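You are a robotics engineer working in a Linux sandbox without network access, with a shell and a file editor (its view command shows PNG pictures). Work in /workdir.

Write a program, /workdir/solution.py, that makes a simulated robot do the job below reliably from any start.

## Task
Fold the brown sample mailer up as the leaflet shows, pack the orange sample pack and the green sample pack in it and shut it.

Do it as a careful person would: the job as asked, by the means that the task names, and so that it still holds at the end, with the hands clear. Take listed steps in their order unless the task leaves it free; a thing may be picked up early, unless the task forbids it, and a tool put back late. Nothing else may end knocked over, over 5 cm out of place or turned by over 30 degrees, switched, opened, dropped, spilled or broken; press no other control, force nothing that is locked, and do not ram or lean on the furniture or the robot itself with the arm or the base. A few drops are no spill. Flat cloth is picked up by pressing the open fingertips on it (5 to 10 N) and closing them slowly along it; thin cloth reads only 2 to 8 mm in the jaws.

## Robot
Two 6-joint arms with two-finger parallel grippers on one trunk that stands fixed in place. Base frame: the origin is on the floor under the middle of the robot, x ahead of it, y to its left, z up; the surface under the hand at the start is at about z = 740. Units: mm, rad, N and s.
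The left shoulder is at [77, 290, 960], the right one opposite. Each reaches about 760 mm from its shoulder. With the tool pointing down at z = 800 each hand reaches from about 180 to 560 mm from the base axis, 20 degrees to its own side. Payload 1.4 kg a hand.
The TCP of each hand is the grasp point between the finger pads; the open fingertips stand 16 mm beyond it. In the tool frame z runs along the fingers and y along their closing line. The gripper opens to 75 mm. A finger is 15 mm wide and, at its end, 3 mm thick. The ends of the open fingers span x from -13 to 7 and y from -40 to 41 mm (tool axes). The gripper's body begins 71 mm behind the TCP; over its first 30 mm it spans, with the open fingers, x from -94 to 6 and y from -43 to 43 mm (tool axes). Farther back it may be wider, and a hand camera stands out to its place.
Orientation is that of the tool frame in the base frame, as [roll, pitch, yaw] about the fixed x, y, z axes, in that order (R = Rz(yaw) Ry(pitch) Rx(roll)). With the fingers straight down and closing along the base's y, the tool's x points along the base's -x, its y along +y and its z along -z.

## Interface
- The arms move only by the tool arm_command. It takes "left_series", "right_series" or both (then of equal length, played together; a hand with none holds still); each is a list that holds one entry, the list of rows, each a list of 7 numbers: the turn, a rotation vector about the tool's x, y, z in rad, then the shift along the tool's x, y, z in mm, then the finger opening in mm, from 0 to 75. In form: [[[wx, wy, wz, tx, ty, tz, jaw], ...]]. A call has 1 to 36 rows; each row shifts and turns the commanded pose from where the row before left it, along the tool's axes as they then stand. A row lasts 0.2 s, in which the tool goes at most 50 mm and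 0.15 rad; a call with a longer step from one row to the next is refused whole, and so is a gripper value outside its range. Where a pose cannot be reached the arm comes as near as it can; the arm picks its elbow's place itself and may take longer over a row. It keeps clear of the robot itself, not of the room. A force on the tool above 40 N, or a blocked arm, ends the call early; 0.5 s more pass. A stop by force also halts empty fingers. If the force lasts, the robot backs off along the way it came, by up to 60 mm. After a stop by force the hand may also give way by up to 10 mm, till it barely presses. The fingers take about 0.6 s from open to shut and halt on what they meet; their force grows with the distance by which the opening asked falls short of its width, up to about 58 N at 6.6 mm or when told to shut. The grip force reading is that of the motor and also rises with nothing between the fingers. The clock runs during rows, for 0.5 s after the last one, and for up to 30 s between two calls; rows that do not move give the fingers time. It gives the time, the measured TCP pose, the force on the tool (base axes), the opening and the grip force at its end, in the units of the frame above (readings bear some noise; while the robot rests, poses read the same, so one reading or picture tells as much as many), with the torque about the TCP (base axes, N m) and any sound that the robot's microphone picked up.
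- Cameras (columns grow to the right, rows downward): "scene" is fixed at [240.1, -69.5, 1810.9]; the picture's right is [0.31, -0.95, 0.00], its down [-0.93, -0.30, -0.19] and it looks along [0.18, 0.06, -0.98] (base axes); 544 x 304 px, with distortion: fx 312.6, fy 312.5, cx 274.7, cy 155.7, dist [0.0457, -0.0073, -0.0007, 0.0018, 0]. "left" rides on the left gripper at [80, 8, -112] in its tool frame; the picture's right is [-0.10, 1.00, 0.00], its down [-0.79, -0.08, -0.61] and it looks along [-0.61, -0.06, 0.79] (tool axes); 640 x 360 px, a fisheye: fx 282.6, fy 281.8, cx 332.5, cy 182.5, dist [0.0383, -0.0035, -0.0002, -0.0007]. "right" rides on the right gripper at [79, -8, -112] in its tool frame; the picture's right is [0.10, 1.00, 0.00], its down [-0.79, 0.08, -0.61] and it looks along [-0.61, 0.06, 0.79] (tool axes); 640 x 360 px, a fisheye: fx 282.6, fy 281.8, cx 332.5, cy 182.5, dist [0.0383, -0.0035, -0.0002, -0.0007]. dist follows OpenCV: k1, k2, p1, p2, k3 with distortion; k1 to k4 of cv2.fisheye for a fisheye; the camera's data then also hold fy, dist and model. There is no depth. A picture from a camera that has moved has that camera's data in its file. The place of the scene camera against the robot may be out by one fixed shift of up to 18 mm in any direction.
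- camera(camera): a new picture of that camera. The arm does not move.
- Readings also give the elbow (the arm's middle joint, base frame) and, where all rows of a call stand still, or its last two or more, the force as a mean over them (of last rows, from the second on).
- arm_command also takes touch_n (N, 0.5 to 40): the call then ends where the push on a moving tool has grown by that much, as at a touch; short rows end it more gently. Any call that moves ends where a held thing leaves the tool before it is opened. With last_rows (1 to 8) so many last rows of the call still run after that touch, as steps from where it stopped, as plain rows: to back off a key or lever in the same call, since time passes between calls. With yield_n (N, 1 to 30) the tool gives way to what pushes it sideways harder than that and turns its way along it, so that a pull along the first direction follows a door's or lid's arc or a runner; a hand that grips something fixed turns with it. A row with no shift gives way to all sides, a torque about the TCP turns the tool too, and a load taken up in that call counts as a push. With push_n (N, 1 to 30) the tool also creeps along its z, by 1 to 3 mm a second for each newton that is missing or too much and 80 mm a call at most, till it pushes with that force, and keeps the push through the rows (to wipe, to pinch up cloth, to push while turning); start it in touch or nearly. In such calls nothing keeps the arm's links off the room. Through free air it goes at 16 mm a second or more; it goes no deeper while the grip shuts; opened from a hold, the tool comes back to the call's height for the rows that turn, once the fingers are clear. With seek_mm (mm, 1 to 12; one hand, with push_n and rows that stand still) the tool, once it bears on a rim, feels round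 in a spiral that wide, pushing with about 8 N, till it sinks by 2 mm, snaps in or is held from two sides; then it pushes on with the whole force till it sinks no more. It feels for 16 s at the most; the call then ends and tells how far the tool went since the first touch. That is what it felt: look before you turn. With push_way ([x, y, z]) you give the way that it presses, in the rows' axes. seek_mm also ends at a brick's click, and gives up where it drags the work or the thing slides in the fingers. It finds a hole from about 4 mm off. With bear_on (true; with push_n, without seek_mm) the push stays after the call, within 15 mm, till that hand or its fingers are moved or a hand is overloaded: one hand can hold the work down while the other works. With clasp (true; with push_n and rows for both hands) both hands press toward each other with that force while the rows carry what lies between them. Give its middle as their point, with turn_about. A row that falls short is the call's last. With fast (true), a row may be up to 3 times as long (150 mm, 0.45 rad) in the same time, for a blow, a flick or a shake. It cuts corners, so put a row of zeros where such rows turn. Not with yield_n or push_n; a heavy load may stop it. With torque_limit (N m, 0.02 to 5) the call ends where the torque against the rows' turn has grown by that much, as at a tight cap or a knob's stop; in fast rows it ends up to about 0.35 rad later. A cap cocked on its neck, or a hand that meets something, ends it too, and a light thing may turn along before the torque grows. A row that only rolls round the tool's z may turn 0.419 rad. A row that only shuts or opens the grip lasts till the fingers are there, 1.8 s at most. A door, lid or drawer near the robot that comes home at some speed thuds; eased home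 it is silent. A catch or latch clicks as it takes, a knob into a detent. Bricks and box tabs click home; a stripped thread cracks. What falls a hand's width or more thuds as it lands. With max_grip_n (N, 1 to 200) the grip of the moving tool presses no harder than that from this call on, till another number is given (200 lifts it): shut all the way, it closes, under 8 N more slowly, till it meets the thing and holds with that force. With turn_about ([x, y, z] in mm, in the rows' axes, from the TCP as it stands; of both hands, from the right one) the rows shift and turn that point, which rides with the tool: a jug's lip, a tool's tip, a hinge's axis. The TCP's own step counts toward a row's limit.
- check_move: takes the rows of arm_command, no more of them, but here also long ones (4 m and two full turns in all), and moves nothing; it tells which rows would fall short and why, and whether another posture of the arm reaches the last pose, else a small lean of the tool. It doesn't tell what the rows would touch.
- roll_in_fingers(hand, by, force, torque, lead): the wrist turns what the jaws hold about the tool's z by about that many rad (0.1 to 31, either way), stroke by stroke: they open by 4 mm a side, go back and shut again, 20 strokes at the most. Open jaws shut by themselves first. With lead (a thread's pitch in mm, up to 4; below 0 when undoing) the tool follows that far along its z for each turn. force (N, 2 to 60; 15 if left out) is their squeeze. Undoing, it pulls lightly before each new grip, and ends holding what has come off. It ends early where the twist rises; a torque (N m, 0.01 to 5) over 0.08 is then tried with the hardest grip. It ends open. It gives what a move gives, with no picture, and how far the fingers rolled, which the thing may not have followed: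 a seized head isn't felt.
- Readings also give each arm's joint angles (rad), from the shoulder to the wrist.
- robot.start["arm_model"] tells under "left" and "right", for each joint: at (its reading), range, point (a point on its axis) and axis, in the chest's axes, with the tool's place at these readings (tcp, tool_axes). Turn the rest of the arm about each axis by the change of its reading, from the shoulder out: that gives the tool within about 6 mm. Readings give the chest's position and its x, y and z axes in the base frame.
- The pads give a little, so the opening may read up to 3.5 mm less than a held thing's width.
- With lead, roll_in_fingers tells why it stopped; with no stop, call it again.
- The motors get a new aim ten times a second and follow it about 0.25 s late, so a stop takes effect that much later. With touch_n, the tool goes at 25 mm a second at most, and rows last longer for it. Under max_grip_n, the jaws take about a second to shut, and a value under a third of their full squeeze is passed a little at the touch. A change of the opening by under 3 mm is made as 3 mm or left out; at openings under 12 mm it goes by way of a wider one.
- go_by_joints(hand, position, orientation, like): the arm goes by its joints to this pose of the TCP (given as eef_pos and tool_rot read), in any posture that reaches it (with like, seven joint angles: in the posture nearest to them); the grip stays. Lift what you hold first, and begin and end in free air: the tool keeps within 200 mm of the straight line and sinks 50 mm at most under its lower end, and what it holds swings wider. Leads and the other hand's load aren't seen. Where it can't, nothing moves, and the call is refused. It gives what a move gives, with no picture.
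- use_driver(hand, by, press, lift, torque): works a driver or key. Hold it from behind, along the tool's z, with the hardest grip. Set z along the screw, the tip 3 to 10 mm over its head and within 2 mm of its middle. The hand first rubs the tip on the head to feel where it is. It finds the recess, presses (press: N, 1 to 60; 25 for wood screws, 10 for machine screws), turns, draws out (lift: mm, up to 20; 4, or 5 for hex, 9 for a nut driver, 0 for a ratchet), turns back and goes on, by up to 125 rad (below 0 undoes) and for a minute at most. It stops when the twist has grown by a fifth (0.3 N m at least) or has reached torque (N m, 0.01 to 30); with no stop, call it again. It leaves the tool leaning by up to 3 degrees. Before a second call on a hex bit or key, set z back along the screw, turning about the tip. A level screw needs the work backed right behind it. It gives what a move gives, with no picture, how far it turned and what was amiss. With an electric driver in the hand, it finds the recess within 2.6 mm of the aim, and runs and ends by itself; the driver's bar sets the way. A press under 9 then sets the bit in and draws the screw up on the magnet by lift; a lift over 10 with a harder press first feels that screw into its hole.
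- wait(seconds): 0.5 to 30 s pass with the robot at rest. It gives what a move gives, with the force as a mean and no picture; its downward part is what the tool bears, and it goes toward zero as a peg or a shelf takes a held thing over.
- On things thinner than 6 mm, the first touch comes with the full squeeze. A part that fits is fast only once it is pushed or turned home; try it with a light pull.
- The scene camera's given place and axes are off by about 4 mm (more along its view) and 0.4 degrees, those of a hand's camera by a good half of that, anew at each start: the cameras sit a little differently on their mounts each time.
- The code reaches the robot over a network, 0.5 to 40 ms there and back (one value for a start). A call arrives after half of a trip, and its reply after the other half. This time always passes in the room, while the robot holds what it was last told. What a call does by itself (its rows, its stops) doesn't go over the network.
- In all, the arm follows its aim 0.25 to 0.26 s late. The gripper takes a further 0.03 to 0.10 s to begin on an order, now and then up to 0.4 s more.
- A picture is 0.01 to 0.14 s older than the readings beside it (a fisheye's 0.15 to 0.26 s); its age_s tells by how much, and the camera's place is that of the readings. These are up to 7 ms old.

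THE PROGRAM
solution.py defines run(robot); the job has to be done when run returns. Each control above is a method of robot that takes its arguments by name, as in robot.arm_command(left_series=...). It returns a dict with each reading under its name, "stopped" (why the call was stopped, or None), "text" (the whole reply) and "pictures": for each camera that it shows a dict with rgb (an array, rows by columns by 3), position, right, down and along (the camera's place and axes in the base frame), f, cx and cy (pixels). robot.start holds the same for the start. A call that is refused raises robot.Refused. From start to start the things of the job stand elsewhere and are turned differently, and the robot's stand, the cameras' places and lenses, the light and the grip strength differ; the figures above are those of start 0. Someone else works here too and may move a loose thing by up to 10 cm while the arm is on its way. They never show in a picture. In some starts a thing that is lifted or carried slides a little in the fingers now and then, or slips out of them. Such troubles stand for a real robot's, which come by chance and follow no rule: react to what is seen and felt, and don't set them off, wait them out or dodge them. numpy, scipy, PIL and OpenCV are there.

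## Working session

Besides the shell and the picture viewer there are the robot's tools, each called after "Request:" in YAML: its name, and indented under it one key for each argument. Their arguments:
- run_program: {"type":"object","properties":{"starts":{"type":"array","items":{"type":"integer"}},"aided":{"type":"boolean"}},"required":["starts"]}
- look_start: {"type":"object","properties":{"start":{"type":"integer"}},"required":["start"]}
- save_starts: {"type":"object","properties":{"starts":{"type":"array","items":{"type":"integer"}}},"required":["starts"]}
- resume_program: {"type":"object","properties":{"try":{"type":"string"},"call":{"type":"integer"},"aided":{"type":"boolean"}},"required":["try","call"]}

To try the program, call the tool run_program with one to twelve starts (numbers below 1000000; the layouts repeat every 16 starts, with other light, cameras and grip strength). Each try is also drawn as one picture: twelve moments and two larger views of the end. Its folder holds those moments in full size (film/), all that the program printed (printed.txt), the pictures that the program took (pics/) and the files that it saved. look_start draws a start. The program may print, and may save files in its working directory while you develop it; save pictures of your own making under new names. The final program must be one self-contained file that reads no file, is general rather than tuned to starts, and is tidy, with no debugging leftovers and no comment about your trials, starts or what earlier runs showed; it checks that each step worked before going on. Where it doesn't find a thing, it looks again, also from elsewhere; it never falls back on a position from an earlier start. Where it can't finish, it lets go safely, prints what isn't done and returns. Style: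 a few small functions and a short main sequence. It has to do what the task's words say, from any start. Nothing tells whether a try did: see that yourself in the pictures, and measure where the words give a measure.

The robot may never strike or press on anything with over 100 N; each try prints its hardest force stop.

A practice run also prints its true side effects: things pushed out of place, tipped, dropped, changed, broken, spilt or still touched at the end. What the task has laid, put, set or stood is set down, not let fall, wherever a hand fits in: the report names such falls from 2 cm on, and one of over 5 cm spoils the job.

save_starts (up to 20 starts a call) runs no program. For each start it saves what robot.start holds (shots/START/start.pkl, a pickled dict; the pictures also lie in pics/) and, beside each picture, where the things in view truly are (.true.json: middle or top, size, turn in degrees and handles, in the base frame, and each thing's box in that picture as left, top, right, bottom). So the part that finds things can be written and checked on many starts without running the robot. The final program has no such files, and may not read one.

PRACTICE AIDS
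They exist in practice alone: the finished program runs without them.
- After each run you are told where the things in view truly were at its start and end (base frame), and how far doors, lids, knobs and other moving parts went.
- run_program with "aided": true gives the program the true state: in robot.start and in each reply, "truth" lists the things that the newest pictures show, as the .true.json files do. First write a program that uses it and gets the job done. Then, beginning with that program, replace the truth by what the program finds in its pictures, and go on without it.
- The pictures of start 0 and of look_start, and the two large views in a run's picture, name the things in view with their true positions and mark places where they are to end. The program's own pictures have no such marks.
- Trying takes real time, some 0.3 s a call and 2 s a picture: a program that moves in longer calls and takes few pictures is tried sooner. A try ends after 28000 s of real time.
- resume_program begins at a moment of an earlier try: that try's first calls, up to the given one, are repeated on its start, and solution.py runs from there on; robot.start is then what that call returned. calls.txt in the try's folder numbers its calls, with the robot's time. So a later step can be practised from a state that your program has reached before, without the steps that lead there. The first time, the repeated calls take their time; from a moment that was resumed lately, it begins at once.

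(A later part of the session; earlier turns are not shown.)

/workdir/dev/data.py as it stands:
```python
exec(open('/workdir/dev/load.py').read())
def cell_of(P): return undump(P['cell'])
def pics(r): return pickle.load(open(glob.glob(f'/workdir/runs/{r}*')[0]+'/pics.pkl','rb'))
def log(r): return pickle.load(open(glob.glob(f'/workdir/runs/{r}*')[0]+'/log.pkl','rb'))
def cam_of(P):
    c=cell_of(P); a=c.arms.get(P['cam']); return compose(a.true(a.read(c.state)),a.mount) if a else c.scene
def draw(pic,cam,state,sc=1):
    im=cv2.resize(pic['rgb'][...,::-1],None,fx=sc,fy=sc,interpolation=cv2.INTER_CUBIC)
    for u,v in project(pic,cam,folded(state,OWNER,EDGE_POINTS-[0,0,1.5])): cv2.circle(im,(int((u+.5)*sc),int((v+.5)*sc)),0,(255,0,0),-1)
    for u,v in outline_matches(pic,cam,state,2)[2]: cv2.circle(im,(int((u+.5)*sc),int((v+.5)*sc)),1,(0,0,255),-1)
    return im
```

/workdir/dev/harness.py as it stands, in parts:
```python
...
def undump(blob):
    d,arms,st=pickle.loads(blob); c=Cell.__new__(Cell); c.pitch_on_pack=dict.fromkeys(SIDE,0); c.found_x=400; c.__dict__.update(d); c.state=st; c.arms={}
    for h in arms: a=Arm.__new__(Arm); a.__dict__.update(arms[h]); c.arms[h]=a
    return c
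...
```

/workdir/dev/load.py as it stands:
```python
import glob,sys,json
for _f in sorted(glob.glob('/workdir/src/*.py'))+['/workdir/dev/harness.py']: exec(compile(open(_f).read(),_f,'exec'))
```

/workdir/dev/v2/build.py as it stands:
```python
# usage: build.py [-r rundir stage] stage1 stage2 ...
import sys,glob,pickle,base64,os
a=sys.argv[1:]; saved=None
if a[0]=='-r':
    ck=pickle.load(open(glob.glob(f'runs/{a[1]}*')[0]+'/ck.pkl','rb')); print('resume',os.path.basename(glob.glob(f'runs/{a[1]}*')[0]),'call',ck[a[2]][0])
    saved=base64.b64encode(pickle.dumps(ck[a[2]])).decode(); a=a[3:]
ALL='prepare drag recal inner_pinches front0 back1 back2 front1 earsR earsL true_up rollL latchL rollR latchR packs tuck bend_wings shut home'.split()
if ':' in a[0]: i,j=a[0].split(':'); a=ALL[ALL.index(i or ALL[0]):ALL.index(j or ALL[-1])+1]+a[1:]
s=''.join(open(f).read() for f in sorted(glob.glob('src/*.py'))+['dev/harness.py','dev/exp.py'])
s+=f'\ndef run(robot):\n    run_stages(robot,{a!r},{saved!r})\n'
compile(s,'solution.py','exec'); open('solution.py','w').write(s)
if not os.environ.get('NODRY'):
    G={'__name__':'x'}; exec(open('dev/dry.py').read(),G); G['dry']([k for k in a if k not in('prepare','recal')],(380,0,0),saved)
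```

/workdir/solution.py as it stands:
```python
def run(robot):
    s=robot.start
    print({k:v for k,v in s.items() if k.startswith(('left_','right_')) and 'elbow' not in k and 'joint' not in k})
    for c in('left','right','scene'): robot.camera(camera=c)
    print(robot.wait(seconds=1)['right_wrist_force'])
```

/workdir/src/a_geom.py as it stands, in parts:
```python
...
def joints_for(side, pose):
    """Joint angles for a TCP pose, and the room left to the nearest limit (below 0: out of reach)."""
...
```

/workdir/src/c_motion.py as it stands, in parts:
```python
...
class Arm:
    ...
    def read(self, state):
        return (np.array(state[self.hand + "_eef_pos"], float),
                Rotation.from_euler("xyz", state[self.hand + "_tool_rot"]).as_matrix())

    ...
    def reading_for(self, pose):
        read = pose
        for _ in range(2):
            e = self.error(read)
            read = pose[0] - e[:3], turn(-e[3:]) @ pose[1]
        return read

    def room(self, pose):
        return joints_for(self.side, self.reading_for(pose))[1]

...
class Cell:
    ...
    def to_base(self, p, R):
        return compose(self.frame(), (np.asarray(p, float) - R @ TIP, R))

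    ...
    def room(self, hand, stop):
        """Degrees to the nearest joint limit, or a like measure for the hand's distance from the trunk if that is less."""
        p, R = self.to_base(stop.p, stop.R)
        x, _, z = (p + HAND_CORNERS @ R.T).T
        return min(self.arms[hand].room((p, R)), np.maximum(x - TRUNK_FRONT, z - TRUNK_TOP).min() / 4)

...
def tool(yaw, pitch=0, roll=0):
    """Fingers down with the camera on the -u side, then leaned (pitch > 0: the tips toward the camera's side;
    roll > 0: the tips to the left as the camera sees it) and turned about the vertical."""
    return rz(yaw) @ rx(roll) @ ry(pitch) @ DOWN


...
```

```bash
cd /workdir && cat src/e_packs.py src/f_lid.py; cat dev/build.py; ls dev | head -80
```

```text
# ---------------------------------------------------------------- the packs (each hand has the one on its side)

def see_pack(cell, hand):
    """Place (u, v, yaw) of the hand's pack, if its camera shows it."""
    found = find_pack(*cell.view(hand)[:2], PACK[hand], cell.shape())
    if found is not None:
        return np.r_[(found[:2] - cell.place[:2]) @ cell.frame()[1][:2, :2], (found[2] - cell.place[2]) % 180]


def seek_pack(cell, hand):
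    for x, y, pitch in ((340, 370, -10), (300, 330, 10), (380, 300, -25), (330, 480, 0), (350, 200, 0)):
        pose = np.array([x, y * SIDE[hand], TABLE + 225]), tool(0, pitch)
        cell.play({hand: cell.swing(hand, pose, 75)}, rest=3, max_grip_n=200)
        pack = see_pack(cell, hand)
        if pack is not None:
            return pack
    raise Failed("the %s pack is not to be seen" % PACK[hand])


def holds_pack(cell, hand):
    return cell.arms[hand].jaw == 0 and cell.gap(hand) > 16


def in_tray(pack):
    return pack is not None and abs(pack[0]) < 48 and abs(pack[1]) < 70


def take_pack(cell, hand, pack):
    """Close in on the pack, seeing it anew on the way, and grip it across."""
    def around(R, back):
        return at(np.r_[pack[:2], 5] + R @ [back / 5, 0, -back], R, 75)

    def merit(choice):
        room = min(8, *(cell.room(hand, around(choice[0], b)) for b in (0, 90)))
        return room - 0.01 * norm(choice[0] - cell.aim(hand)[1]) * (back < 80)

    back = 80
    for _ in range(10):
        R, pitch = max(((tool(pack[2] + half, pitch, roll), pitch)
                        for roll in (0, -12, 12) for pitch in (-25, -10, 5, 20) for half in (0, 180)), key=merit)
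        cell.travel(**{hand: around(R, back)}, rest=3)
        before, pack = pack, see_pack(cell, hand)
        if pack is None:
            lift(cell, hand, 110)
            pack, back = seek_pack(cell, hand), 80
        elif norm(pack[:2] - before[:2]) > 15 or abs(sin(pack[2] - before[2])) > 0.15:
            back = 80
        elif back > 30:
            back = 30
        else:
            cell.go(hand, around(R, 0), speed=50)
            cell.settle(hand, 1.5)
            cell.grip(hand, 0, 10)
            if holds_pack(cell, hand):
                cell.pitch_on_pack[hand] = pitch
                return
            cell.grip(hand, 75)
            back = 80
    raise Failed("the %s pack cannot be gripped" % PACK[hand])


def put_aside(cell, hand, high):
    """Carry the held pack clear of the folding and set it down. Tells whether it stayed in the fingers."""
    p, R = cell.from_base((np.r_[ASIDE[hand], 800], tool(0, cell.pitch_on_pack[hand])))
    lift(cell, hand, high)
    cell.go(hand, at([*p[:2], high], R))
    held = holds_pack(cell, hand)
    if held:
        cell.go(hand, at([*p[:2], 5], R), speed=40, rest=1)
        cell.grip(hand, 70)
    lift(cell, hand, 70)
    watch(cell, hand)
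    return held


def clear_pack(cell, hand):
    take_pack(cell, hand, seek_pack(cell, hand))
    check(put_aside(cell, hand, 22), "the pack slipped")


def lower_pack(cell, hand, over):
    """Set the held pack down across the tray: the orange one at the back, the green one before it."""
    s = SIDE[hand]
    cell.travel(**{hand: over(-10, 100, v=230 * s)})
    cell.go(hand, over(0, 95), over(20 * s, 80, -15 * s))
    u, lean = (28, -15) if s > 0 else (-13, 0)
    for stop in [over(27 * s, z, -15 * s) for z in (40, 24, 13)] + [over(u, 9 - lean / 4, lean)]:
        if holds_pack(cell, hand) and cell.pressure(hand) < 9:
            cell.go(hand, stop, speed=40, rest=1)
    if holds_pack(cell, hand):
        cell.grip(hand, 50)
    (p, R), jaw = cell.aim(hand), cell.arms[hand].jaw
    cell.go(hand, free([p[0] - R[0, 2] * 0.7 * (98 - p[2]), 0, 98], R, jaw))


def stow_pack(cell, hand):
    def over(u, z, lean=0, v=0, jaw=0):
        return at([u, v, z], ry(lean) @ tool(-90 * s, cell.pitch_on_pack[hand]))._replace(jaw=jaw)

    s, pack = SIDE[hand], seek_pack(cell, hand)
    if not in_tray(pack):
        take_pack(cell, hand, pack)
        if cell.pitch_on_pack[hand] > 0:
            put_aside(cell, hand, 22)
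            raise Failed("the grip on the pack does not suit the tray")
        lift(cell, hand, 93)
        if holds_pack(cell, hand):
            lower_pack(cell, hand, over)
            cell.go(hand, over(0, 110, v=70 * s, jaw=75), rest=3)
            pack = see_pack(cell, hand)
            cell.go(hand, over(-10, 110, v=230 * s, jaw=75))
    look(cell)
    check(in_tray(pack), "the %s pack is not in the tray" % PACK[hand])


def clear_front(cell):
    """Slide back a pack that lies where the tuck flap has to go down."""
    R = ry(-20) @ tool(90, -25)
    for hand in ("left", "right", "right"):
        pack = see_pack(cell, hand)
        if pack is None or abs(pack[0]) > 60 or abs(pack[1]) > 70:
            continue
        edge = pack[0] - 50 * abs(cos(pack[2])) - 22.5 * abs(sin(pack[2]))
        if edge < -53:
            u, to = pack[0] + 5, pack[0] + 5 - 38 - edge
            clamp(cell, "left")
            cell.travel(right=at([u - 25, -130, 120], R))
            cell.go("right", at([u - 15, -50, 85], R), at([u - 2, -20, 32], R))
            cell.go("right", at([u, -20, 22], R, push=-2 * UP), at([to, -20, 22], R, push=(2, 0, -2)), speed=25, rest=1)
            cell.go("right", at([to, -20, 30], R), at([-40, -50, 85], R), at([-50, -130, 120], R))
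            watch(cell, "right")
            unclamp(cell, "left")
            look(cell)

# ---------------------------------------------------------------- the lid
# a is the direction in which the lid points: 0 away from the robot, 90 up, 180 shut.

def lid_direction(cell):
    return cell.angles["back"] + cell.angles["lid"]


def on_lid(a, along, v, inward=0):
    return np.array([62.5 + along * cos(a) - inward * sin(a), v, 64.6 + along * sin(a) + inward * cos(a)])


def shift_tray(cell, place):
    """Slide the tray by the wall that the left hand holds."""
    stop = free(*cell.aim("left"))
    cell.place = place
    cell.go("left", stop, speed=40, rest=2)


def holding_tuck(a, t, jaw=0, v=-62):
    """The right hand's fingers on the tuck flap, which points at t degrees."""
    return free(on_lid(a, 119.4 + 36 * cos(t - a), v, 36 * sin(t - a)), ry(-t) @ tool(0, 25, 90), jaw)


def bend_tuck(cell):
    """Bend the tuck flap in and draw the lid upright by it."""
    clamp(cell, "left")
    shift_tray(cell, TUCK_PLACE)
    look(cell, "right")
    a = lid_direction(cell)
    t = max(90, a + cell.angles["tuck"])
    around = holding_tuck(a, a + cell.angles["tuck"], 55)._replace(R=holding_tuck(a, t).R)
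    cell.travel(right=around.moved([0, -90, 20]))
    cell.go("right", around.moved([0, -40, 0]), around)
    cell.go("right", holding_tuck(a, t, 8), speed=30)
    check(cell.grip("right", 0, 15) > 0.8, "the tuck flap is not in the jaws")
    cell.angles.update(tuck=60, lid=0)
    cell.go("right", *[holding_tuck(a, bent) for bent in np.linspace(t, 168, 12)], speed=60)
    cell.wait(4)
    cell.go("right", *[holding_tuck(raised, 165) for raised in np.linspace(a, 108, 8)], speed=60, rest=12)
    cell.grip("right", 55)
    cell.go("right", holding_tuck(96, 158, 55, -170))
    shift_tray(cell, LID_PLACE)
    unclamp(cell, "left")
    look(cell)
    check(cell.angles["tuck"] > 35 and lid_direction(cell) > 75, "the tuck flap does not stay bent")


def holding_wing(s, a, w, jaw=0, out=36):
    return free(on_lid(a, 62, s * (86.7 + out * cos(w)), out * sin(w)), ry(-a) @ rx(s * max(w, 14)) @ tool(0, 18, -90 * s), jaw)


def around_wing(s, a, v, jaw, inward):
    """One finger behind the lid, the other before the wing."""
    return free(on_lid(a, 65, s * v, inward - jaw / 2), ry(-a) @ tool(0, 20, -90 * s), jaw)


def take_wings(cell, a, hands):
    w = {SIDE[hand]: cell.angles[hand + " wing"] for hand in hands}
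    cell.travel(**{hand: holding_wing(SIDE[hand], a, w[SIDE[hand]], 50, 110) for hand in hands})
    cell.go_both(lambda s: [holding_wing(s, a, w[s], 50)], hands)
    cell.go_both(lambda s: [holding_wing(s, a, w[s], 12)], hands, rest=1)
    cell.go_both(lambda s: [holding_wing(s, a, max(w[s], 14))], hands, rest=2, max_grip_n=15)
    check(all(cell.gap(hand) > 0.8 for hand in hands), "a wing is not in the jaws")
    cell.go_both(lambda s: [holding_wing(s, a, bent) for bent in (30, 45, 30, 20)], hands, speed=70)


def turn_wing_in(cell, hand, a):
    s = SIDE[hand]
    cell.angles[hand + " wing"] = 25
    cell.go(hand, *[holding_wing(s, a, w) for w in np.linspace(20, 118, 14)], speed=70)
    cell.wait(4)
    check(cell.gap(hand) > 0.8, "a wing slipped from the jaws")
    cell.angles[hand + " wing"] = cell.seen[hand + " wing"] = 66
    cell.go(hand, *[holding_wing(s, a, w) for w in np.linspace(118, 66, 6)])
    cell.grip(hand, 24)
    cell.go(hand, holding_wing(s, a, 66, 24, 75), holding_wing(s, a, 40, 24, 80), around_wing(s, a, 130, 60, 25))


def bend_wings(cell):
    """Turn each wing in as far as the wrist goes, then squeeze it toward the lid; the other hand holds the lid."""
    a, flat = lid_direction(cell), [hand for hand in SIDE if cell.angles[hand + " wing"] < 45]
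    if flat:
        take_wings(cell, a, flat)
    for hand, s in SIDE.items():
        around = partial(around_wing, s, a)
        if hand in flat:
            turn_wing_in(cell, hand, a)
        else:
            cell.travel(**{hand: around(170, 60, 25)})
        cell.go(hand, around(110, 60, 25))
        cell.angles[hand + " wing"] = cell.seen[hand + " wing"] = 90
        cell.go(hand, around(75, 55, 27), around(66, 33, 30), around(55, 28, 26), around(52, 19, 17.5), speed=40, rest=2)
    cell.wait(6)
    cell.go_both(lambda s: [around_wing(s, a, 60, 34, 30), around_wing(s, a, 90, 40, 32), around_wing(s, a, 150, 40, 30)])
    look(cell)
    check(all(cell.angles[hand + " wing"] > 78 for hand in SIDE), "a wing does not stay in")


def across(front, rear, lean=0, push=0):
    """The right hand's fingertips at two points of the mailer's middle plane."""
    R = ry(np.degrees(np.arctan2(front[2] - rear[2], rear[0] - front[0])) + lean) @ tool(90, -40)
    gap = norm(front - rear)
    return Stop(front - R[:, 1] * gap / 2 + 3.5 * UP, R, gap, np.r_[-push * UP, 0, 0, 0])


def over_tuck_crease(a, tuck, wider=0, push=0):
    """One fingertip on the tuck flap and one on the lid: their distance sets the flap's angle."""
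    def on_tuck(t):
        return on_lid(a, 119.4 + down * cos(t) + 1.5 * sin(t), -5, down * sin(t) - 1.5 * cos(t))

    down, spanned = np.interp(a, [95, 120, 150], [32, 38, 36]), tuck if a > 99 else 108
    rear = on_lid(a, np.interp(a, [90, 120, 150], [99, 90, 84]), -5, -1.5)
    stop = across(on_tuck(spanned), rear, -wider / 3 - max(0, 110 - a) / 3, push)
    return stop.moved(on_tuck(tuck) - on_tuck(spanned) - stop.R[:, 1] * wider / 2)._replace(jaw=stop.jaw + wider)


def lead_tuck_in(cell):
    """Swing the lid down with the flap curled in, till the flap's edge is behind the front wall."""
    a, backing = lid_direction(cell), ry(15) @ tool(-88, -40)
    check(a < 106, "the lid is neither open nor shut")
    a = min(a, 99)
    cell.travel(right=at([20, -180, 215], tool(90, -35), 60), left=at([70, 190, 120], backing))
    above = over_tuck_crease(a, 45, 22)
    cell.go("right", above.moved([-30, -60, 22]), above.moved([8, 0, 22]))
    cell.go("right", *[over_tuck_crease(a, *grip) for grip in ((45, 22), (65, 18), (80, 8), (90, 0))], speed=40)
    cell.angles.update(lid=90, tuck=90)
    cell.go("right", *[over_tuck_crease(b, 90) for b in ((a + 100) / 2, *range(100, 131, 5))], speed=30)
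    cell.go("left", at([115, 40, 60], backing), at([105, -8, 35], backing))
    cell.go("left", at([68, -8, 35], backing, push=(-3, 0, 0)), speed=40)
    cell.go("right", over_tuck_crease(135, 118), over_tuck_crease(140, 118), speed=40)
    cell.go("right", over_tuck_crease(145, 118), over_tuck_crease(150, 116), speed=30)
    cell.go("right", over_tuck_crease(156, 114, push=2), over_tuck_crease(161, 110, push=3), speed=30, rest=1)
    for b, front in ((163, (-58, 75)), (167, (-64, 92)), (174, (-64, 88))):
        cell.go("right", across(np.array([front[0], -5, front[1]]), on_lid(b, 84, -5, -1.5), push=3), speed=30)
    cell.go("left", at([80, -8, 35], backing), speed=30)
    cell.go("left", at([105, 30, 50], backing), at([70, 190, 120], backing))


def shut_lid(cell):
    R = tool(90, -30)
    if lid_direction(cell) < 150:
        clear_front(cell)
        lead_tuck_in(cell)
    cell.go("right", at([-48, -5, 100], R, cell.arms["right"].jaw), at([-42, 0, 86], R), speed=50)
    for z, force in ((74, 3), (67, 5), (66, 8), (66, 11)):
        if cell.pressure("right") < 20:
            cell.go("right", at([-42, 0, z], R, push=-force * UP), speed=30, rest=2)
    height = cell.tip("right")[0][2]
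    lift(cell, "right", 120)
    look(cell)
    check(height < 67 and cell.angles["lid"] > 78 and cell.angles["tuck"] > 60, "the lid does not go down flush")


# ---------------------------------------------------------------- the job

def let_go(cell):
    """Set down a pack that is still held, free both hands and bring them up."""
    for hand, arm in cell.arms.items():
        for _ in range(2):
            try:
                if holds_pack(cell, hand) and cell.gap(hand) > 35:
                    put_aside(cell, hand, 100)
                p, R = cell.tip(hand)
                if norm(arm.aim[0] - watch_pose(hand)[0]) > 30:
                    jaw = min(75, cell.gap(hand) + 20 * (cell.gap(hand) > 0.8))
                    cell.go(hand, free(p + 3 * UP, R, jaw), rest=2, max_grip_n=200)
                    cell.go(hand, free(p + (85 * UP if p[2] < 70 else -80 * R[:, 2]), R, jaw))
                    watch(cell, hand)
                    arm.recover(cell.state)
                break
            except (Failed, cell.robot.Refused) as trouble:
                print("While letting go:", trouble)


def persist(cell, step, *args):
    """Every step ends with its own check. After a miss: let go, look again and do it from the state that shows."""
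    for attempt in range(4):
        try:
            if attempt and step is not calibrate:
                look(cell)
            step(cell, *args)
            return True
        except (Failed, cell.robot.Refused) as trouble:
            print("Trouble:", trouble)
            let_go(cell)
    return False


STEPS = [("find the blank", calibrate),
         ("move the orange pack aside", clear_pack, "left"),
         ("move the green pack aside", clear_pack, "right"),
         ("lay the blank square", lay_blank),
         ("turn up the left strip's end", start_side, "left"),
         ("turn up the right strip's end", start_side, "right"),
         ("raise the back wall", raise_back),
         ("raise the front wall", raise_front),
         ("fold the right ears in", fold_ears, "right"),
         ("fold the left ears in", fold_ears, "left"),
         ("square the end walls", square_ends),
         ("roll and lock the left wall", close_side, "left"),
         ("roll and lock the right wall", close_side, "right"),
         ("let the tray stand", release_tray),
         ("pack the orange pack", stow_pack, "left"),
         ("pack the green pack", stow_pack, "right"),
         ("bend the tuck flap", bend_tuck),
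         ("bend the lid's wings", bend_wings),
         ("shut the lid", shut_lid)]


def run(robot):
    cell = Cell(robot)
    for i, (what, *step) in enumerate(STEPS):
        if not persist(cell, *step):
            print("Not done:", "; ".join(rest[0] for rest in STEPS[i:]))
            return
        print("Done:", what)
# usage: build.py [-r rundir stage] stage1 from:to ...
import sys,glob,pickle,base64,os
a=sys.argv[1:]; saved=None
if a[0]=='-r':
    d=glob.glob(f'runs/{a[1]}*')[0]; ck=pickle.load(open(d+'/ck.pkl','rb')); print('resume',os.path.basename(d),'call',ck[a[2]][0])
    saved=base64.b64encode(pickle.dumps(ck[a[2]])).decode(); a=a[3:]
s=''.join(open(f).read() for f in sorted(glob.glob('src/*.py'))+['dev/harness.py','dev/exp.py'])
G={}; exec(compile(s,'solution.py','exec'),G); ALL=G['NAMES']; st=[]
for k in a:
    if ':' in k and '(' not in k: i,j=k.split(':'); st+=ALL[ALL.index(i or ALL[0]):ALL.index(j or ALL[-1])+1]
    else: st.append(k)
s+=f'\nPEEK.update({os.environ.get("PEEK","{}")})\ndef run(robot):\n    run_stages(robot,{st!r},{saved!r})\n'
compile(s,'solution.py','exec'); open('solution.py','w').write(s); print(st[0],'..',st[-1])
Q.py
base0.py
bot.py
build.py
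c1.py
c2.py
c3.py
c4.py
c5.py
calerr.py
calview.py
cam.py
colS.pkl
crop.py
data.py
dry.py
e.py
end.py
exp.py
exp_old.py
exp_v1.py
fit0.py
flex.py
fmax.py
harness.py
k1.py
k2.py
kin.py
lay.py
leaf.py
leaf2.py
load.py
lv.py
model.py
mont.py
obs.pkl
p.py
p.sh
packs.py
packs2.py
peek.py
pk.py
pk2.py
pk3.py
pk4.py
pu.py
q.py
range.py
relook.py
sl.py
src_v1
st.py
sub.py
sync.py
t1.py
t10.py
t11.py
t12.py
t13.py
t14.py
t2.py
t3.py
t4.py
t5.py
t6.py
t7.py
t8.py
t9.py
tab.py
tb.py
tidy.py
tr.py
v1.py
v2
v2.py
```

```bash
cd /workdir && cat src/*.py > solution.py && cat dev/harness.py && cat dev/p.py dev/st.py dev/fmax.py && ls runs | tail -30
```

```text
# ================= DEV HARNESS
import pickle, base64, traceback, sys, contextlib
np.set_printoptions(precision=1, suppress=True, linewidth=200)
REF={'left outer wall':(0,98.2),'right outer wall':(0,-98.2),'back wall':(61.5,0),'front wall':(-61.5,0)}
SHORT={'left outer wall':'Lo','left wall top':'Lt','left inner wall':'Li','right outer wall':'Ro','right wall top':'Rt','right inner wall':'Ri','front wall':'F','back wall':'B','left front ear':'LFe','right front ear':'RFe','left back ear':'LBe','right back ear':'RBe','lid':'lid','left lid wing':'Lw','right lid wing':'Rw','tuck flap':'T'}
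PEEK={}
def callers():
    f=sys._getframe(2); out=[]
    while f and f.f_code.co_name not in('persist','run_stages_'):
        if f.f_code.co_name not in('play','go','go_both','travel','grip','f','wait','<dictcomp>','<listcomp>','look_'): out.append(f.f_code.co_name)
        f=f.f_back
    return out
class Spy:
    def __init__(s, robot, n=0):
        s.r=robot; s.start=robot.start; s.n=n; s.Refused=robot.Refused; s.truth=robot.start.get('truth'); s.pics=[]; s.cell=None; s.log=[]
    def __getattr__(s, name):
        def f(**kw):
            who=callers()
            try: r=getattr(s.r,name)(**kw)
            except s.Refused as e: print('  [REFUSED in %s: %s]'%(who,str(e)[:200])); raise
            s.n+=1; c=s.cell
            if r.get('truth'): s.truth=r['truth']
            for k in r:
                if not k.startswith(('left_','right_','chest','left joints','right joints')) and k not in('time','text','truth','pictures','stops so far') and not k.startswith('stopped in') and r[k]: print('  [call %d %s: %s]'%(s.n,k,'slid' if 'left the tool' in str(r[k]) else str(r[k])[:70]))
            if name=='arm_command':
                hands=[k[:-7] for k in kw if 'series' in k]; c.state=r
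                s.log.append(dict(n=s.n,who=who,state={k:v for k,v in r.items() if k not in('pictures','text')},told={h:a.told for h,a in c.arms.items()},hands=hands,tip={h:c.tip(h) for h in SIDE},aim={h:c.aim(h) for h in SIDE},place=c.place.copy()))
                show(c,who[0] if who else '',hands,[k for w in who for k in PEEK.get(w,())])
            if name=='camera': s.pics.append(dict(n=s.n,who=who,cam=kw['camera'],pic=r['pictures'][kw['camera']],truth=r.get('truth'),cell=dump(c)))
            return r
        return f
def dump(c):
    d={k:v for k,v in c.__dict__.items() if k not in('robot','arms','state')}
    return pickle.dumps((d,{h:a.__dict__ for h,a in c.arms.items()},{k:v for k,v in c.state.items() if k not in('pictures','text','truth')}))
def undump(blob):
    d,arms,st=pickle.loads(blob); c=Cell.__new__(Cell); c.pitch_on_pack=dict.fromkeys(SIDE,0); c.found_x=400; c.__dict__.update(d); c.state=st; c.arms={}
    for h in arms: a=Arm.__new__(Arm); a.__dict__.update(arms[h]); c.arms[h]=a
    return c
def true_place(truth):
    a=[];b=[];m=None
    for t in truth or []:
        if t['name'][20:] in REF: a.append(REF[t['name'][20:]]); b.append(t['pivot'][:2])
        if t['name']=='brown sample mailer': m=t
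    if len(a)<3: return m and np.array([*m['centre'][:2],(m['yaw']+270)%360-180])
    a=np.array(a)@[1,1j];b=np.array(b)@[1,1j]; w=np.angle(((b-b.mean())*np.conj(a-a.mean())).sum()); c=b.mean()-np.exp(1j*w)*a.mean()
    return np.array([c.real,c.imag,np.degrees(w)])
def angles(c): return {SHORT[t['name'][20:]]:t['now'] for t in c.robot.truth or [] if t['name'][20:] in SHORT}
def show(c, label='', hands=(), cams=()):
    n=c.robot.n
    for k in cams: c.picture(k)
    A=angles(c); T=c.robot.truth or []; m=[t for t in T if t['name']=='brown sample mailer']
    s='%d %s:'%(n,label)
    for h in hands if label not in('watch','survey') else ():
        s+=' %s%s e%s f%s g%.0f/%.0f'%(h[0].upper(),c.tip(h)[0],c.tip(h)[0]-c.aim(h)[0],np.round(c.state[h+'_wrist_force']).astype(int),c.state[h+'_finger_gap'],c.state[h+'_grasp_force'])
    if m:
        pl=true_place(T); s+=' |box %s z%d t%d|'%((pl-c.place-getattr(c,'gauge',0)),m[0]['centre'][2]-741,m[0]['tilt'])
        for t in T:
            x=rz(-pl[2])@(np.array(t.get('centre',[0,0,0]))-[*pl[:2],740])
            if 'pack' in t['name'] and abs(x[1])<80: s+=' %su=%d %sz=%d'%(t['name'][0],x[0],t['name'][0],x[2])
    print(' '.join(s.split()),' '.join('%s=%d'%(k,round(A[k])) for k in SHORT.values() if k in A))
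def key(n):
    w=n.split(); return {'front':'F','back':'B','tuck':'T'}.get(n,n) if len(w)==1 else w[0][0].upper()+{'front':'Fe','back':'Be','wing':'w','outer':'o','rim':'t','inner':'i'}[w[1]]
def instrument():
    G=globals(); look0,cal0,see0=look,calibrate,see_pack
    def look_(c,*hands):
        before=c.place.copy(); look0(c,*hands); k=(len(hands) or 2)+1
        T=list({t['name']:t for P in c.robot.pics[-k:] for t in P['truth'] or []}.values()); c.robot.truth=T; A=angles(c)
        for P in c.robot.pics[-k:]: P['shape']=c.shape()
        print(c.robot.n,'LOOK',c.place.round(),'moved',(c.place-before).round(),'err%s'%(true_place(T)-c.place-getattr(c,'gauge',0)) if true_place(T) is not None else '',' '.join('%s=%d%s'%(key(n),round(a),'(%d)'%round(A[key(n)]) if key(n) in A and abs(A[key(n)]-a)>(1.2 if n in('front','back') else 4) else '') for n,a in c.angles.items()))
    def cal_(c):
        cal0(c); c.gauge=true_place(c.robot.truth)-c.place if c.robot.truth else 0; print(c.robot.n,'CAL',c.place,'gauge',c.gauge)
    def see_(c,h):
        p=see0(c,h); T=[t for t in c.robot.truth or [] if t['name'].startswith(PACK[h])]
        print(c.robot.n,'PACK',PACK[h],p,*['true %s'%np.r_[c.frame()[1].T@(t['centre']-c.frame()[0]-np.r_[(getattr(c,'gauge',0)*np.ones(3))[:2],0]),(t['yaw']-c.place[2])%180] for t in T]); return p
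    G['look'],G['calibrate'],G['see_pack']=look_,cal_,see_
    for i,s in enumerate(STEPS): STEPS[i]=(s[0],G[s[1].__name__],*s[2:])
def stage_name(s): return s[1].__name__+''.join(a[0].upper() for a in s[2:])
NAMES=[stage_name(s) for s in STEPS]
def run_stages(robot, stages, saved=None):
    with open('log.txt','w') as f, contextlib.redirect_stdout(f): run_stages_(robot,stages,saved)
    L=open('log.txt').read().split('\n'); print('\n'.join(l[:120] for l in L if l.startswith(('Trouble','While','Not done','END','Traceback')))[-600:])
def run_stages_(robot, stages, saved=None):
    instrument(); spy=Spy(robot); ck={}
    if saved:
        spy.n,blob=pickle.loads(base64.b64decode(saved)); c=undump(blob); c.robot=spy
    else: c=Cell(spy)
    spy.cell=c
    try:
        for name in stages:
            print('==',name,'call',spy.n,'t',c.state['time'])
            if name not in NAMES: eval(name if '(' in name else name+'(c)')
            elif not persist(c,*STEPS[NAMES.index(name)][1:]): print('Not done',name); break
            ck[name]=(spy.n,dump(c))
    except Exception:
        print('\n'.join(l[:160] for l in traceback.format_exc().split('\n') if not l.startswith('    '))[-500:]); print('Traceback')
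    print('END',name,c.state['time'])
    for P in spy.pics: P['pic'].pop('warmth',None)
    pickle.dump(ck,open('ck.pkl','wb')); pickle.dump(spy.pics,open('pics.pkl','wb')); pickle.dump(spy.log,open('log.pkl','wb'))
# p.py run from [to] [regex]: log of these stages (or call numbers); true angles only where changed
import sys,re,glob
a=sys.argv[2]; b=sys.argv[3] if len(sys.argv)>3 else a; pat=sys.argv[4] if len(sys.argv)>4 else ''
for d in sorted(glob.glob(f'/workdir/runs/{sys.argv[1]}*')):
    print('#',d.split('/')[-1]); p=a==''; q=False; last={}; seen={}
    for l in open(d+'/log.txt'):
        l=l.rstrip()
        if l.startswith('=='):
            n=l.split()[1]
            if a.isdigit(): continue
            if n==a: p=True
            elif q: p=False
            if n==b: q=True
            if not (p and pat and re.search(pat,'==')): continue
        m=re.match(r'(?:  \[call )?(\d+) ',l)
        if a.isdigit() and m: p=int(a)<=int(m[1])<=int(b)
        if 'File' in l or not l or ': slid]' in l: continue
        l=re.sub(r'-?\d+\.\d*',lambda m:'%d'%round(float(m[0])),l); l=' '.join(l.split()).replace('[ ','[').replace(' ]',']').replace('|box ','|'); l=re.sub(r' z[01] t0','',l); l=re.sub(r' (\||err)\[-?[01] -?[01] 0\]\|?','',l); l=re.sub(r' moved \[-?[01] -?[01] 0\]| g0/[345]\d| e\[-?[01] -?[01] -?[01]\]','',l)
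        show=p and re.search(pat,l)
        def f(m):
            D=seen if 'LOOK' in l else last; k,v=m[1],int(m[2])
            if abs(D.get(k,0)-v)<(2 if k in 'FB' and v>70 else 3) and not m[3]: return ''
            if show or not p: D[k]=v
            return m[0]
        l=re.sub(r' ([A-Za-z]+)=(-?\d+)(\(-?\d+\))?',f,l)
        if show and not l.endswith(':'): print(l[:190])
exec(open('/workdir/dev/data.py').read())
for r in sys.argv[1:]:
  for d in sorted(glob.glob(f'runs/{r}*')):
    for e in log(d[5:]):
        s=e['state']
        if s['stopped'] and 'left the tool' not in s['stopped']: print(d,e['n'],e['who'][:2],s['stopped'][:400],{k:v for k,v in s.items() if k.startswith('stopped in') or 'joint' in k})
exec(open('/workdir/dev/data.py').read())
import collections
M=collections.defaultdict(dict); R=[d.split('/')[-1] for a in sys.argv[1:] for d in sorted(glob.glob(f'/workdir/runs/{a}*'))]
for r in R:
    for l in log(r):
        for h in SIDE:
            k=(l['who'][-1],l['who'][0],h[0]); M[k][r]=max(M[k].get(r,0),norm(l['state'][h+'_wrist_force']))
print(R)
for k,v in M.items():
    if max(v.values())>28: print(*k,*['%d'%v.get(r,0) for r in R])
125_start105
125_start106
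125_start107
125_start108
126_start101
126_start103
126_start104
126_start106
127_start104
128_start104
129_start205
129_start206
129_start207
129_start208
129_start209
129_start210
129_start211
129_start212
129_start215
129_start216
130_start211
131_start1000
131_start1001
131_start1002
131_start1003
131_start1004
131_start1005
131_start1006
131_start1007
132_start1002
```

```bash
cd /workdir && cat > dev/hh.py <<'EOF'
exec(open('/workdir/dev/data.py').read())
R=[d.split('/')[-1] for a in sys.argv[1:] for d in sorted(glob.glob(f'/workdir/runs/{a}*'))]
for r in R:
    L=[l for l in log(r) if l['who'][-1]=='close_side' and l['hands']==['left'] and l['who'][0] in('roll_side','press','lock_tabs','raise_side')]
    if not L: continue
    F=np.array([l['state']['right_wrist_force'] for l in L]); G=np.array([l['state']['left_wrist_force'] for l in L])
    n=norm(F,axis=1)
    print(r,len(L),'right first',F[0].round(),'max',F[n.argmax()].round(),'%.0f'%n.max(),L[n.argmax()]['who'][0],'left max %.0f'%norm(G,axis=1).max(),'Rtip',L[0]['tip']['right'][0].round(),L[n.argmax()]['tip']['right'][0].round())
EOF
python3 dev/hh.py 129 126 130; python3 dev/fmax.py 129
```

```text
129_start205 36 right first [-0. -2. 23.] max [-0. -2. 23.] 23 raise_side left max 33 Rtip [ -6. -30.   0.] [ -6. -30.   0.]
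129_start206 25 right first [-2. -3. 27.] max [-2. -3. 28.] 28 raise_side left max 31 Rtip [ -6. -30.  -3.] [ -6. -30.  -3.]
129_start207 35 right first [-1. -2. 23.] max [-1. -5. 28.] 29 lock_tabs left max 34 Rtip [ -7. -32.   1.] [ -8. -32.  -1.]
129_start208 24 right first [-3. -4. 28.] max [-3. -4. 28.] 28 raise_side left max 33 Rtip [ -6. -29.  -2.] [ -6. -29.  -2.]
129_start209 25 right first [-0. -2. 25.] max [-0. -1. 26.] 26 raise_side left max 33 Rtip [ -7. -31.  -1.] [ -7. -31.  -1.]
129_start210 29 right first [-1. -1. 24.] max [-1. -1. 24.] 24 raise_side left max 34 Rtip [ -7. -29.   1.] [ -7. -29.   1.]
129_start211 20 right first [-1. -4. 26.] max [-2. -2. 26.] 27 press left max 33 Rtip [ -5. -30.   0.] [ -7. -32.  -1.]
129_start212 23 right first [-1. -2. 24.] max [-1. -2. 25.] 25 roll_side left max 32 Rtip [ -0. -27.   1.] [ -1. -26.   0.]
129_start215 24 right first [-1. -2. 26.] max [-2. -2. 28.] 28 lock_tabs left max 34 Rtip [ -9. -32.  -0.] [-10. -33.  -3.]
129_start216 33 right first [-1. -3. 26.] max [-2. -3. 26.] 27 raise_side left max 35 Rtip [ -7. -31.  -1.] [ -7. -31.  -1.]
130_start211 20 right first [-2. -3. 26.] max [-2. -3. 26.] 26 raise_side left max 33 Rtip [ -5. -27.  -0.] [ -5. -27.  -0.]
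['129_start205', '129_start206', '129_start207', '129_start208', '129_start209', '129_start210', '129_start211', '129_start212', '129_start215', '129_start216']
start_side pinch_up l 27 27 30 29 28 30 27 28 30 26
start_side pinch_up r 27 28 28 27 28 27 29 29 29 28
raise_back pinch_up r 28 29 27 29 28 27 28 28 28 27
raise_back take_lid r 25 28 27 29 27 27 28 25 30 28
raise_back overbend l 27 24 28 25 26 24 26 26 25 24
raise_back overbend r 26 29 27 29 28 27 28 26 30 29
raise_back raise_back r 25 27 26 28 27 27 27 26 29 28
raise_front pin l 18 24 21 25 22 23 24 23 28 22
raise_front overbend l 24 25 26 25 25 26 25 25 28 25
fold_ears watch r 23 28 23 28 25 24 26 24 26 27
fold_ears fold_ear r 23 28 24 29 26 24 26 24 27 27
fold_ears pin r 24 26 24 28 26 24 27 24 23 27
square_ends square_ends r 23 27 23 28 25 24 26 23 26 25
square_ends draw_ends_together r 24 28 23 28 26 24 26 24 27 27
square_ends watch r 23 27 23 29 24 24 26 22 25 27
close_side watch l 26 25 28 25 26 27 26 24 31 32
close_side watch r 23 27 23 29 24 23 25 24 26 26
close_side raise_side l 25 24 28 25 25 27 25 24 32 32
close_side settle l 24 24 27 24 25 26 26 24 30 32
close_side settle r 23 27 23 28 25 23 26 23 27 26
close_side roll_side l 25 25 25 29 28 25 30 23 27 32
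close_side lock_tabs l 33 31 33 32 33 33 33 33 34 34
close_side lock_tabs r 31 27 28 30 28 33 30 29 33 25
close_side press l 28 28 29 29 28 28 30 30 29 32
close_side press r 27 28 29 27 29 28 27 26 28 28
close_side unpin l 27 26 29 25 27 28 25 25 31 33
release_tray release_tray l 26 28 29 25 31 19 29 28 26 30
release_tray unclamp l 25 27 27 26 28 17 27 28 25 31
release_tray watch l 24 26 26 26 27 16 25 26 22 30
```

```bash
cd /workdir && cat > /tmp/t.py <<'EOF'
exec(open('/workdir/dev/data.py').read())
ck=pickle.load(open('runs/129_start205/ck.pkl','rb')); c=undump(ck['square_ends'][1])
print(c.place)
for h in SIDE:
  for p in (-30,-34,-37,-40,-44):
    st=at([0,25*SIDE[h],3],tool(-85*SIDE[h],p)); a=c.arms[h]
    P,R=st.p-st.R@TIP,st.R
    print(h,p,round(c.room(h,st)),joints_for(a.side,a.reading_for(c.to_base(st.p,st.R)))[0].round(),round(c.room(h,at([0,25*SIDE[h],100],st.R))),(P+R@[-94,0,-71]).round(),(P+R@[-85,0,-170]).round(),(P+R@[98,0,-110]).round())
EOF
python3 /tmp/t.py; cat dev/data.py; cat runs/131_start1002/printed.txt | cut -c1-250
```

```text
[384.4  -2.4  -1.3]
left -30 38 [ 35.  37. 110.  10.  68. -47.] 38 [  3. -13. 129.] [ -2.  44. 210.] [-13. 172.  66.]
left -34 38 [ 34.  36. 113.   5.  64. -48.] 38 [  3.  -4. 131.] [ -3.  58. 208.] [-13. 176.  56.]
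left -37 37 [ 33.  36. 115.   2.  62. -48.] 37 [  2.   2. 133.] [ -4.  69. 207.] [-13. 179.  49.]
left -40 37 [ 32.  35. 117.  -2.  59. -47.] 37 [  1.   9. 134.] [ -5.  79. 204.] [-14. 180.  41.]
left -44 37 [ 30.  35. 120.  -7.  55. -47.] 37 [  1.  18. 135.] [ -6.  93. 200.] [-14. 182.  30.]
right -30 37 [ 34.  38. 109.  11.  65. -47.] 37 [  3.  13. 129.] [ -2. -44. 210.] [ -13. -172.   66.]
right -34 37 [ 32.  37. 112.   6.  62. -47.] 37 [  3.   4. 131.] [ -3. -58. 208.] [ -13. -176.   56.]
right -37 37 [ 31.  36. 115.   3.  60. -47.] 37 [  2.  -2. 133.] [ -4. -69. 207.] [ -13. -179.   49.]
right -40 37 [ 30.  36. 117.  -1.  57. -47.] 37 [  1.  -9. 134.] [ -5. -79. 204.] [ -14. -180.   41.]
right -44 37 [ 29.  36. 120.  -7.  54. -46.] 37 [  1. -18. 135.] [ -6. -93. 200.] [ -14. -182.   30.]
exec(open('/workdir/dev/load.py').read())
def cell_of(P): return undump(P['cell'])
def pics(r): return pickle.load(open(glob.glob(f'/workdir/runs/{r}*')[0]+'/pics.pkl','rb'))
def log(r): return pickle.load(open(glob.glob(f'/workdir/runs/{r}*')[0]+'/log.pkl','rb'))
def cam_of(P):
    c=cell_of(P); a=c.arms.get(P['cam']); return compose(a.true(a.read(c.state)),a.mount) if a else c.scene
def draw(pic,cam,state,sc=1):
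    im=cv2.resize(pic['rgb'][...,::-1],None,fx=sc,fy=sc,interpolation=cv2.INTER_CUBIC)
    for u,v in project(pic,cam,folded(state,OWNER,EDGE_POINTS-[0,0,1.5])): cv2.circle(im,(int((u+.5)*sc),int((v+.5)*sc)),0,(255,0,0),-1)
    for u,v in outline_matches(pic,cam,state,2)[2]: cv2.circle(im,(int((u+.5)*sc),int((v+.5)*sc)),1,(0,0,255),-1)
    return im
Done: find the blank
Done: move the orange pack aside
Done: move the green pack aside
Done: lay the blank square
Done: turn up the left strip's end
Done: turn up the right strip's end
Done: raise the back wall
Done: raise the front wall
Done: fold the right ears in
Done: fold the left ears in
Done: square the end walls
Trouble: a move was stopped: stopped in row 2 (right hand): the force on the tool passed its limit at 40 N (the readings are from after the stop); the commanded pose is now the measured one
Trouble: a move was stopped: stopped in row 19 (right hand): the force on the tool passed its limit at 40 N (the readings are from after the stop); the commanded pose is now the measured one
Trouble: a move was stopped: stopped in row 3 (left hand): the force on the tool passed its limit at 40 N (the readings are from after the stop); the commanded pose is now the measured one
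Trouble: the inner wall does not go down
Not done: roll and lock the left wall; roll and lock the right wall; let the tray stand; pack the orange pack; pack the green pack; bend the tuck flap; bend the lid's wings; shut the lid
```

```bash
cd /workdir && python3 dev/build.py :close_sideL
```

```text
calibrate .. close_sideL
```

Request:
run_program:
  starts: [1002]
  aided: true

```text
start 1002: the program ran to its end; ended at 649 s after 386 calls; force stops 0; side effects: sample mailer is still touched; sample mailer left side is still touched; sample mailer left inner is still touched; sample mailer left roll is still touched; picture: runs/133_start1002/film.png
truly, at the start (base frame, mm): brown sample mailer middle [391.0, 101.0, 741.0], turned -78.0 degrees; orange sample pack middle [413.0, 478.0, 749.0], turned 130.0 degrees; brown sample mailer inside top [394.0, 101.0, 743.0], turned -78.0 degrees; green sample pack middle [466.0, -183.0, 749.0], turned 16.0 degrees; brown sample mailer left front ear middle [275.0, 200.0, 741.0], turned to -0.0 degrees (shut 90.0, open 0.0); brown sample mailer left outer wall middle [362.0, 228.0, 741.0], turned to 0.0 degrees (shut 90.0, open 0.0); brown sample mailer left wall top middle [355.0, 262.0, 741.0], turned to 0.0 degrees (shut 90.0, open 0.0); brown sample mailer front wall middle [300.0, 81.0, 741.0], turned to 0.0 degrees (shut 90.0, open 0.0); brown sample mailer left inner wall middle [348.0, 295.0, 741.0], turned to 0.0 degrees (shut 90.0, open 0.0); brown sample mailer left back ear middle [454.0, 240.0, 741.0], turned to 0.0 degrees (shut 90.0, open 0.0); brown sample mailer back wall middle [481.0, 121.0, 741.0], turned to -0.0 degrees (shut 90.0, open 0.0); brown sample mailer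 right front ear middle [327.0, -39.0, 741.0], turned to -0.0 degrees (shut 90.0, open 0.0); brown sample mailer right outer wall middle [419.0, -26.0, 741.0], turned to 0.0 degrees (shut 90.0, open 0.0); brown sample mailer left lid wing middle [548.0, 248.0, 741.0], turned to 0.0 degrees (shut 90.0, open 0.0); brown sample mailer right inner wall middle [433.0, -94.0, 741.0], turned to 0.0 degrees (shut 90.0, open 0.0); brown sample mailer right wall top middle [426.0, -60.0, 741.0], turned to 0.0 degrees (shut 90.0, open 0.0)
truly, at the end (base frame, mm): brown sample mailer middle [397.0, 4.0, 741.0], turned -90.0 degrees; orange sample pack middle [372.0, 445.0, 749.0], turned -180.0 degrees; brown sample mailer inside top [401.0, 4.0, 743.0], turned -90.0 degrees; green sample pack middle [418.0, -379.0, 749.0], turned 1.0 degrees; brown sample mailer left outer wall middle [396.0, 102.0, 773.0], turned to 90.0 degrees (shut 90.0, open 0.0); brown sample mailer left inner wall middle [396.0, 96.0, 773.0], turned to 89.5 degrees (shut 90.0, open 0.0); brown sample mailer left back ear middle [430.0, 100.0, 772.0], turned to 89.6 degrees (shut 90.0, open 0.0); brown sample mailer left wall top middle [396.0, 99.0, 804.0], turned to 90.9 degrees (shut 90.0, open 0.0); brown sample mailer left front ear middle [361.0, 99.0, 773.0], turned to 89.6 degrees (shut 90.0, open 0.0); brown sample mailer right back ear middle [432.0, -89.0, 772.0], turned to 93.3 degrees (shut 90.0, open 0.0); brown sample mailer right front ear middle [363.0, -91.0, 773.0], turned to 89.6 degrees (shut 90.0, open 0.0); brown sample mailer front wall middle [335.0, 4.0, 773.0], turned to 88.0 degrees (shut 90.0, open 0.0); brown sample mailer back wall middle [459.0, 5.0, 773.0], turned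 to 90.2 degrees (shut 90.0, open 0.0); brown sample mailer right outer wall middle [398.0, -126.0, 742.0], turned to 0.0 degrees (shut 90.0, open 0.0); brown sample mailer left lid wing middle [498.0, 115.0, 850.0], turned to 1.3 degrees (shut 90.0, open 0.0); brown sample mailer right wall top middle [399.0, -161.0, 742.0], turned to -0.1 degrees (shut 90.0, open 0.0)
truly, parts that move: brown sample mailer left front ear turns from 90 (shut) to 0 (open) degrees: -0 at the start, -57 to 156 on the way, 89.6 at the end; brown sample mailer left outer wall turns from 90 (shut) to 0 (open) degrees: 0 at the start, -0.1 to 90.4 on the way, 90 at the end; brown sample mailer left wall top turns from 90 (shut) to 0 (open) degrees: 0 at the start, -0.4 to 90.9 on the way, 90.9 at the end; brown sample mailer front wall turns from 90 (shut) to 0 (open) degrees: 0 at the start, 0 to 154.4 on the way, 88 at the end; brown sample mailer left inner wall turns from 90 (shut) to 0 (open) degrees: 0 at the start, -0.1 to 124.4 on the way, 89.5 at the end; brown sample mailer left back ear turns from 90 (shut) to 0 (open) degrees: 0 at the start, -78.9 to 155.5 on the way, 89.6 at the end; brown sample mailer back wall turns from 90 (shut) to 0 (open) degrees: -0 at the start, -0.4 to 161.7 on the way, 90.2 at the end; brown sample mailer right front ear turns from 90 (shut) to 0 (open) degrees: -0 at the start, -57 to 152.9 on the way, 89.6 at the end
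END close_sideL 648.8
```

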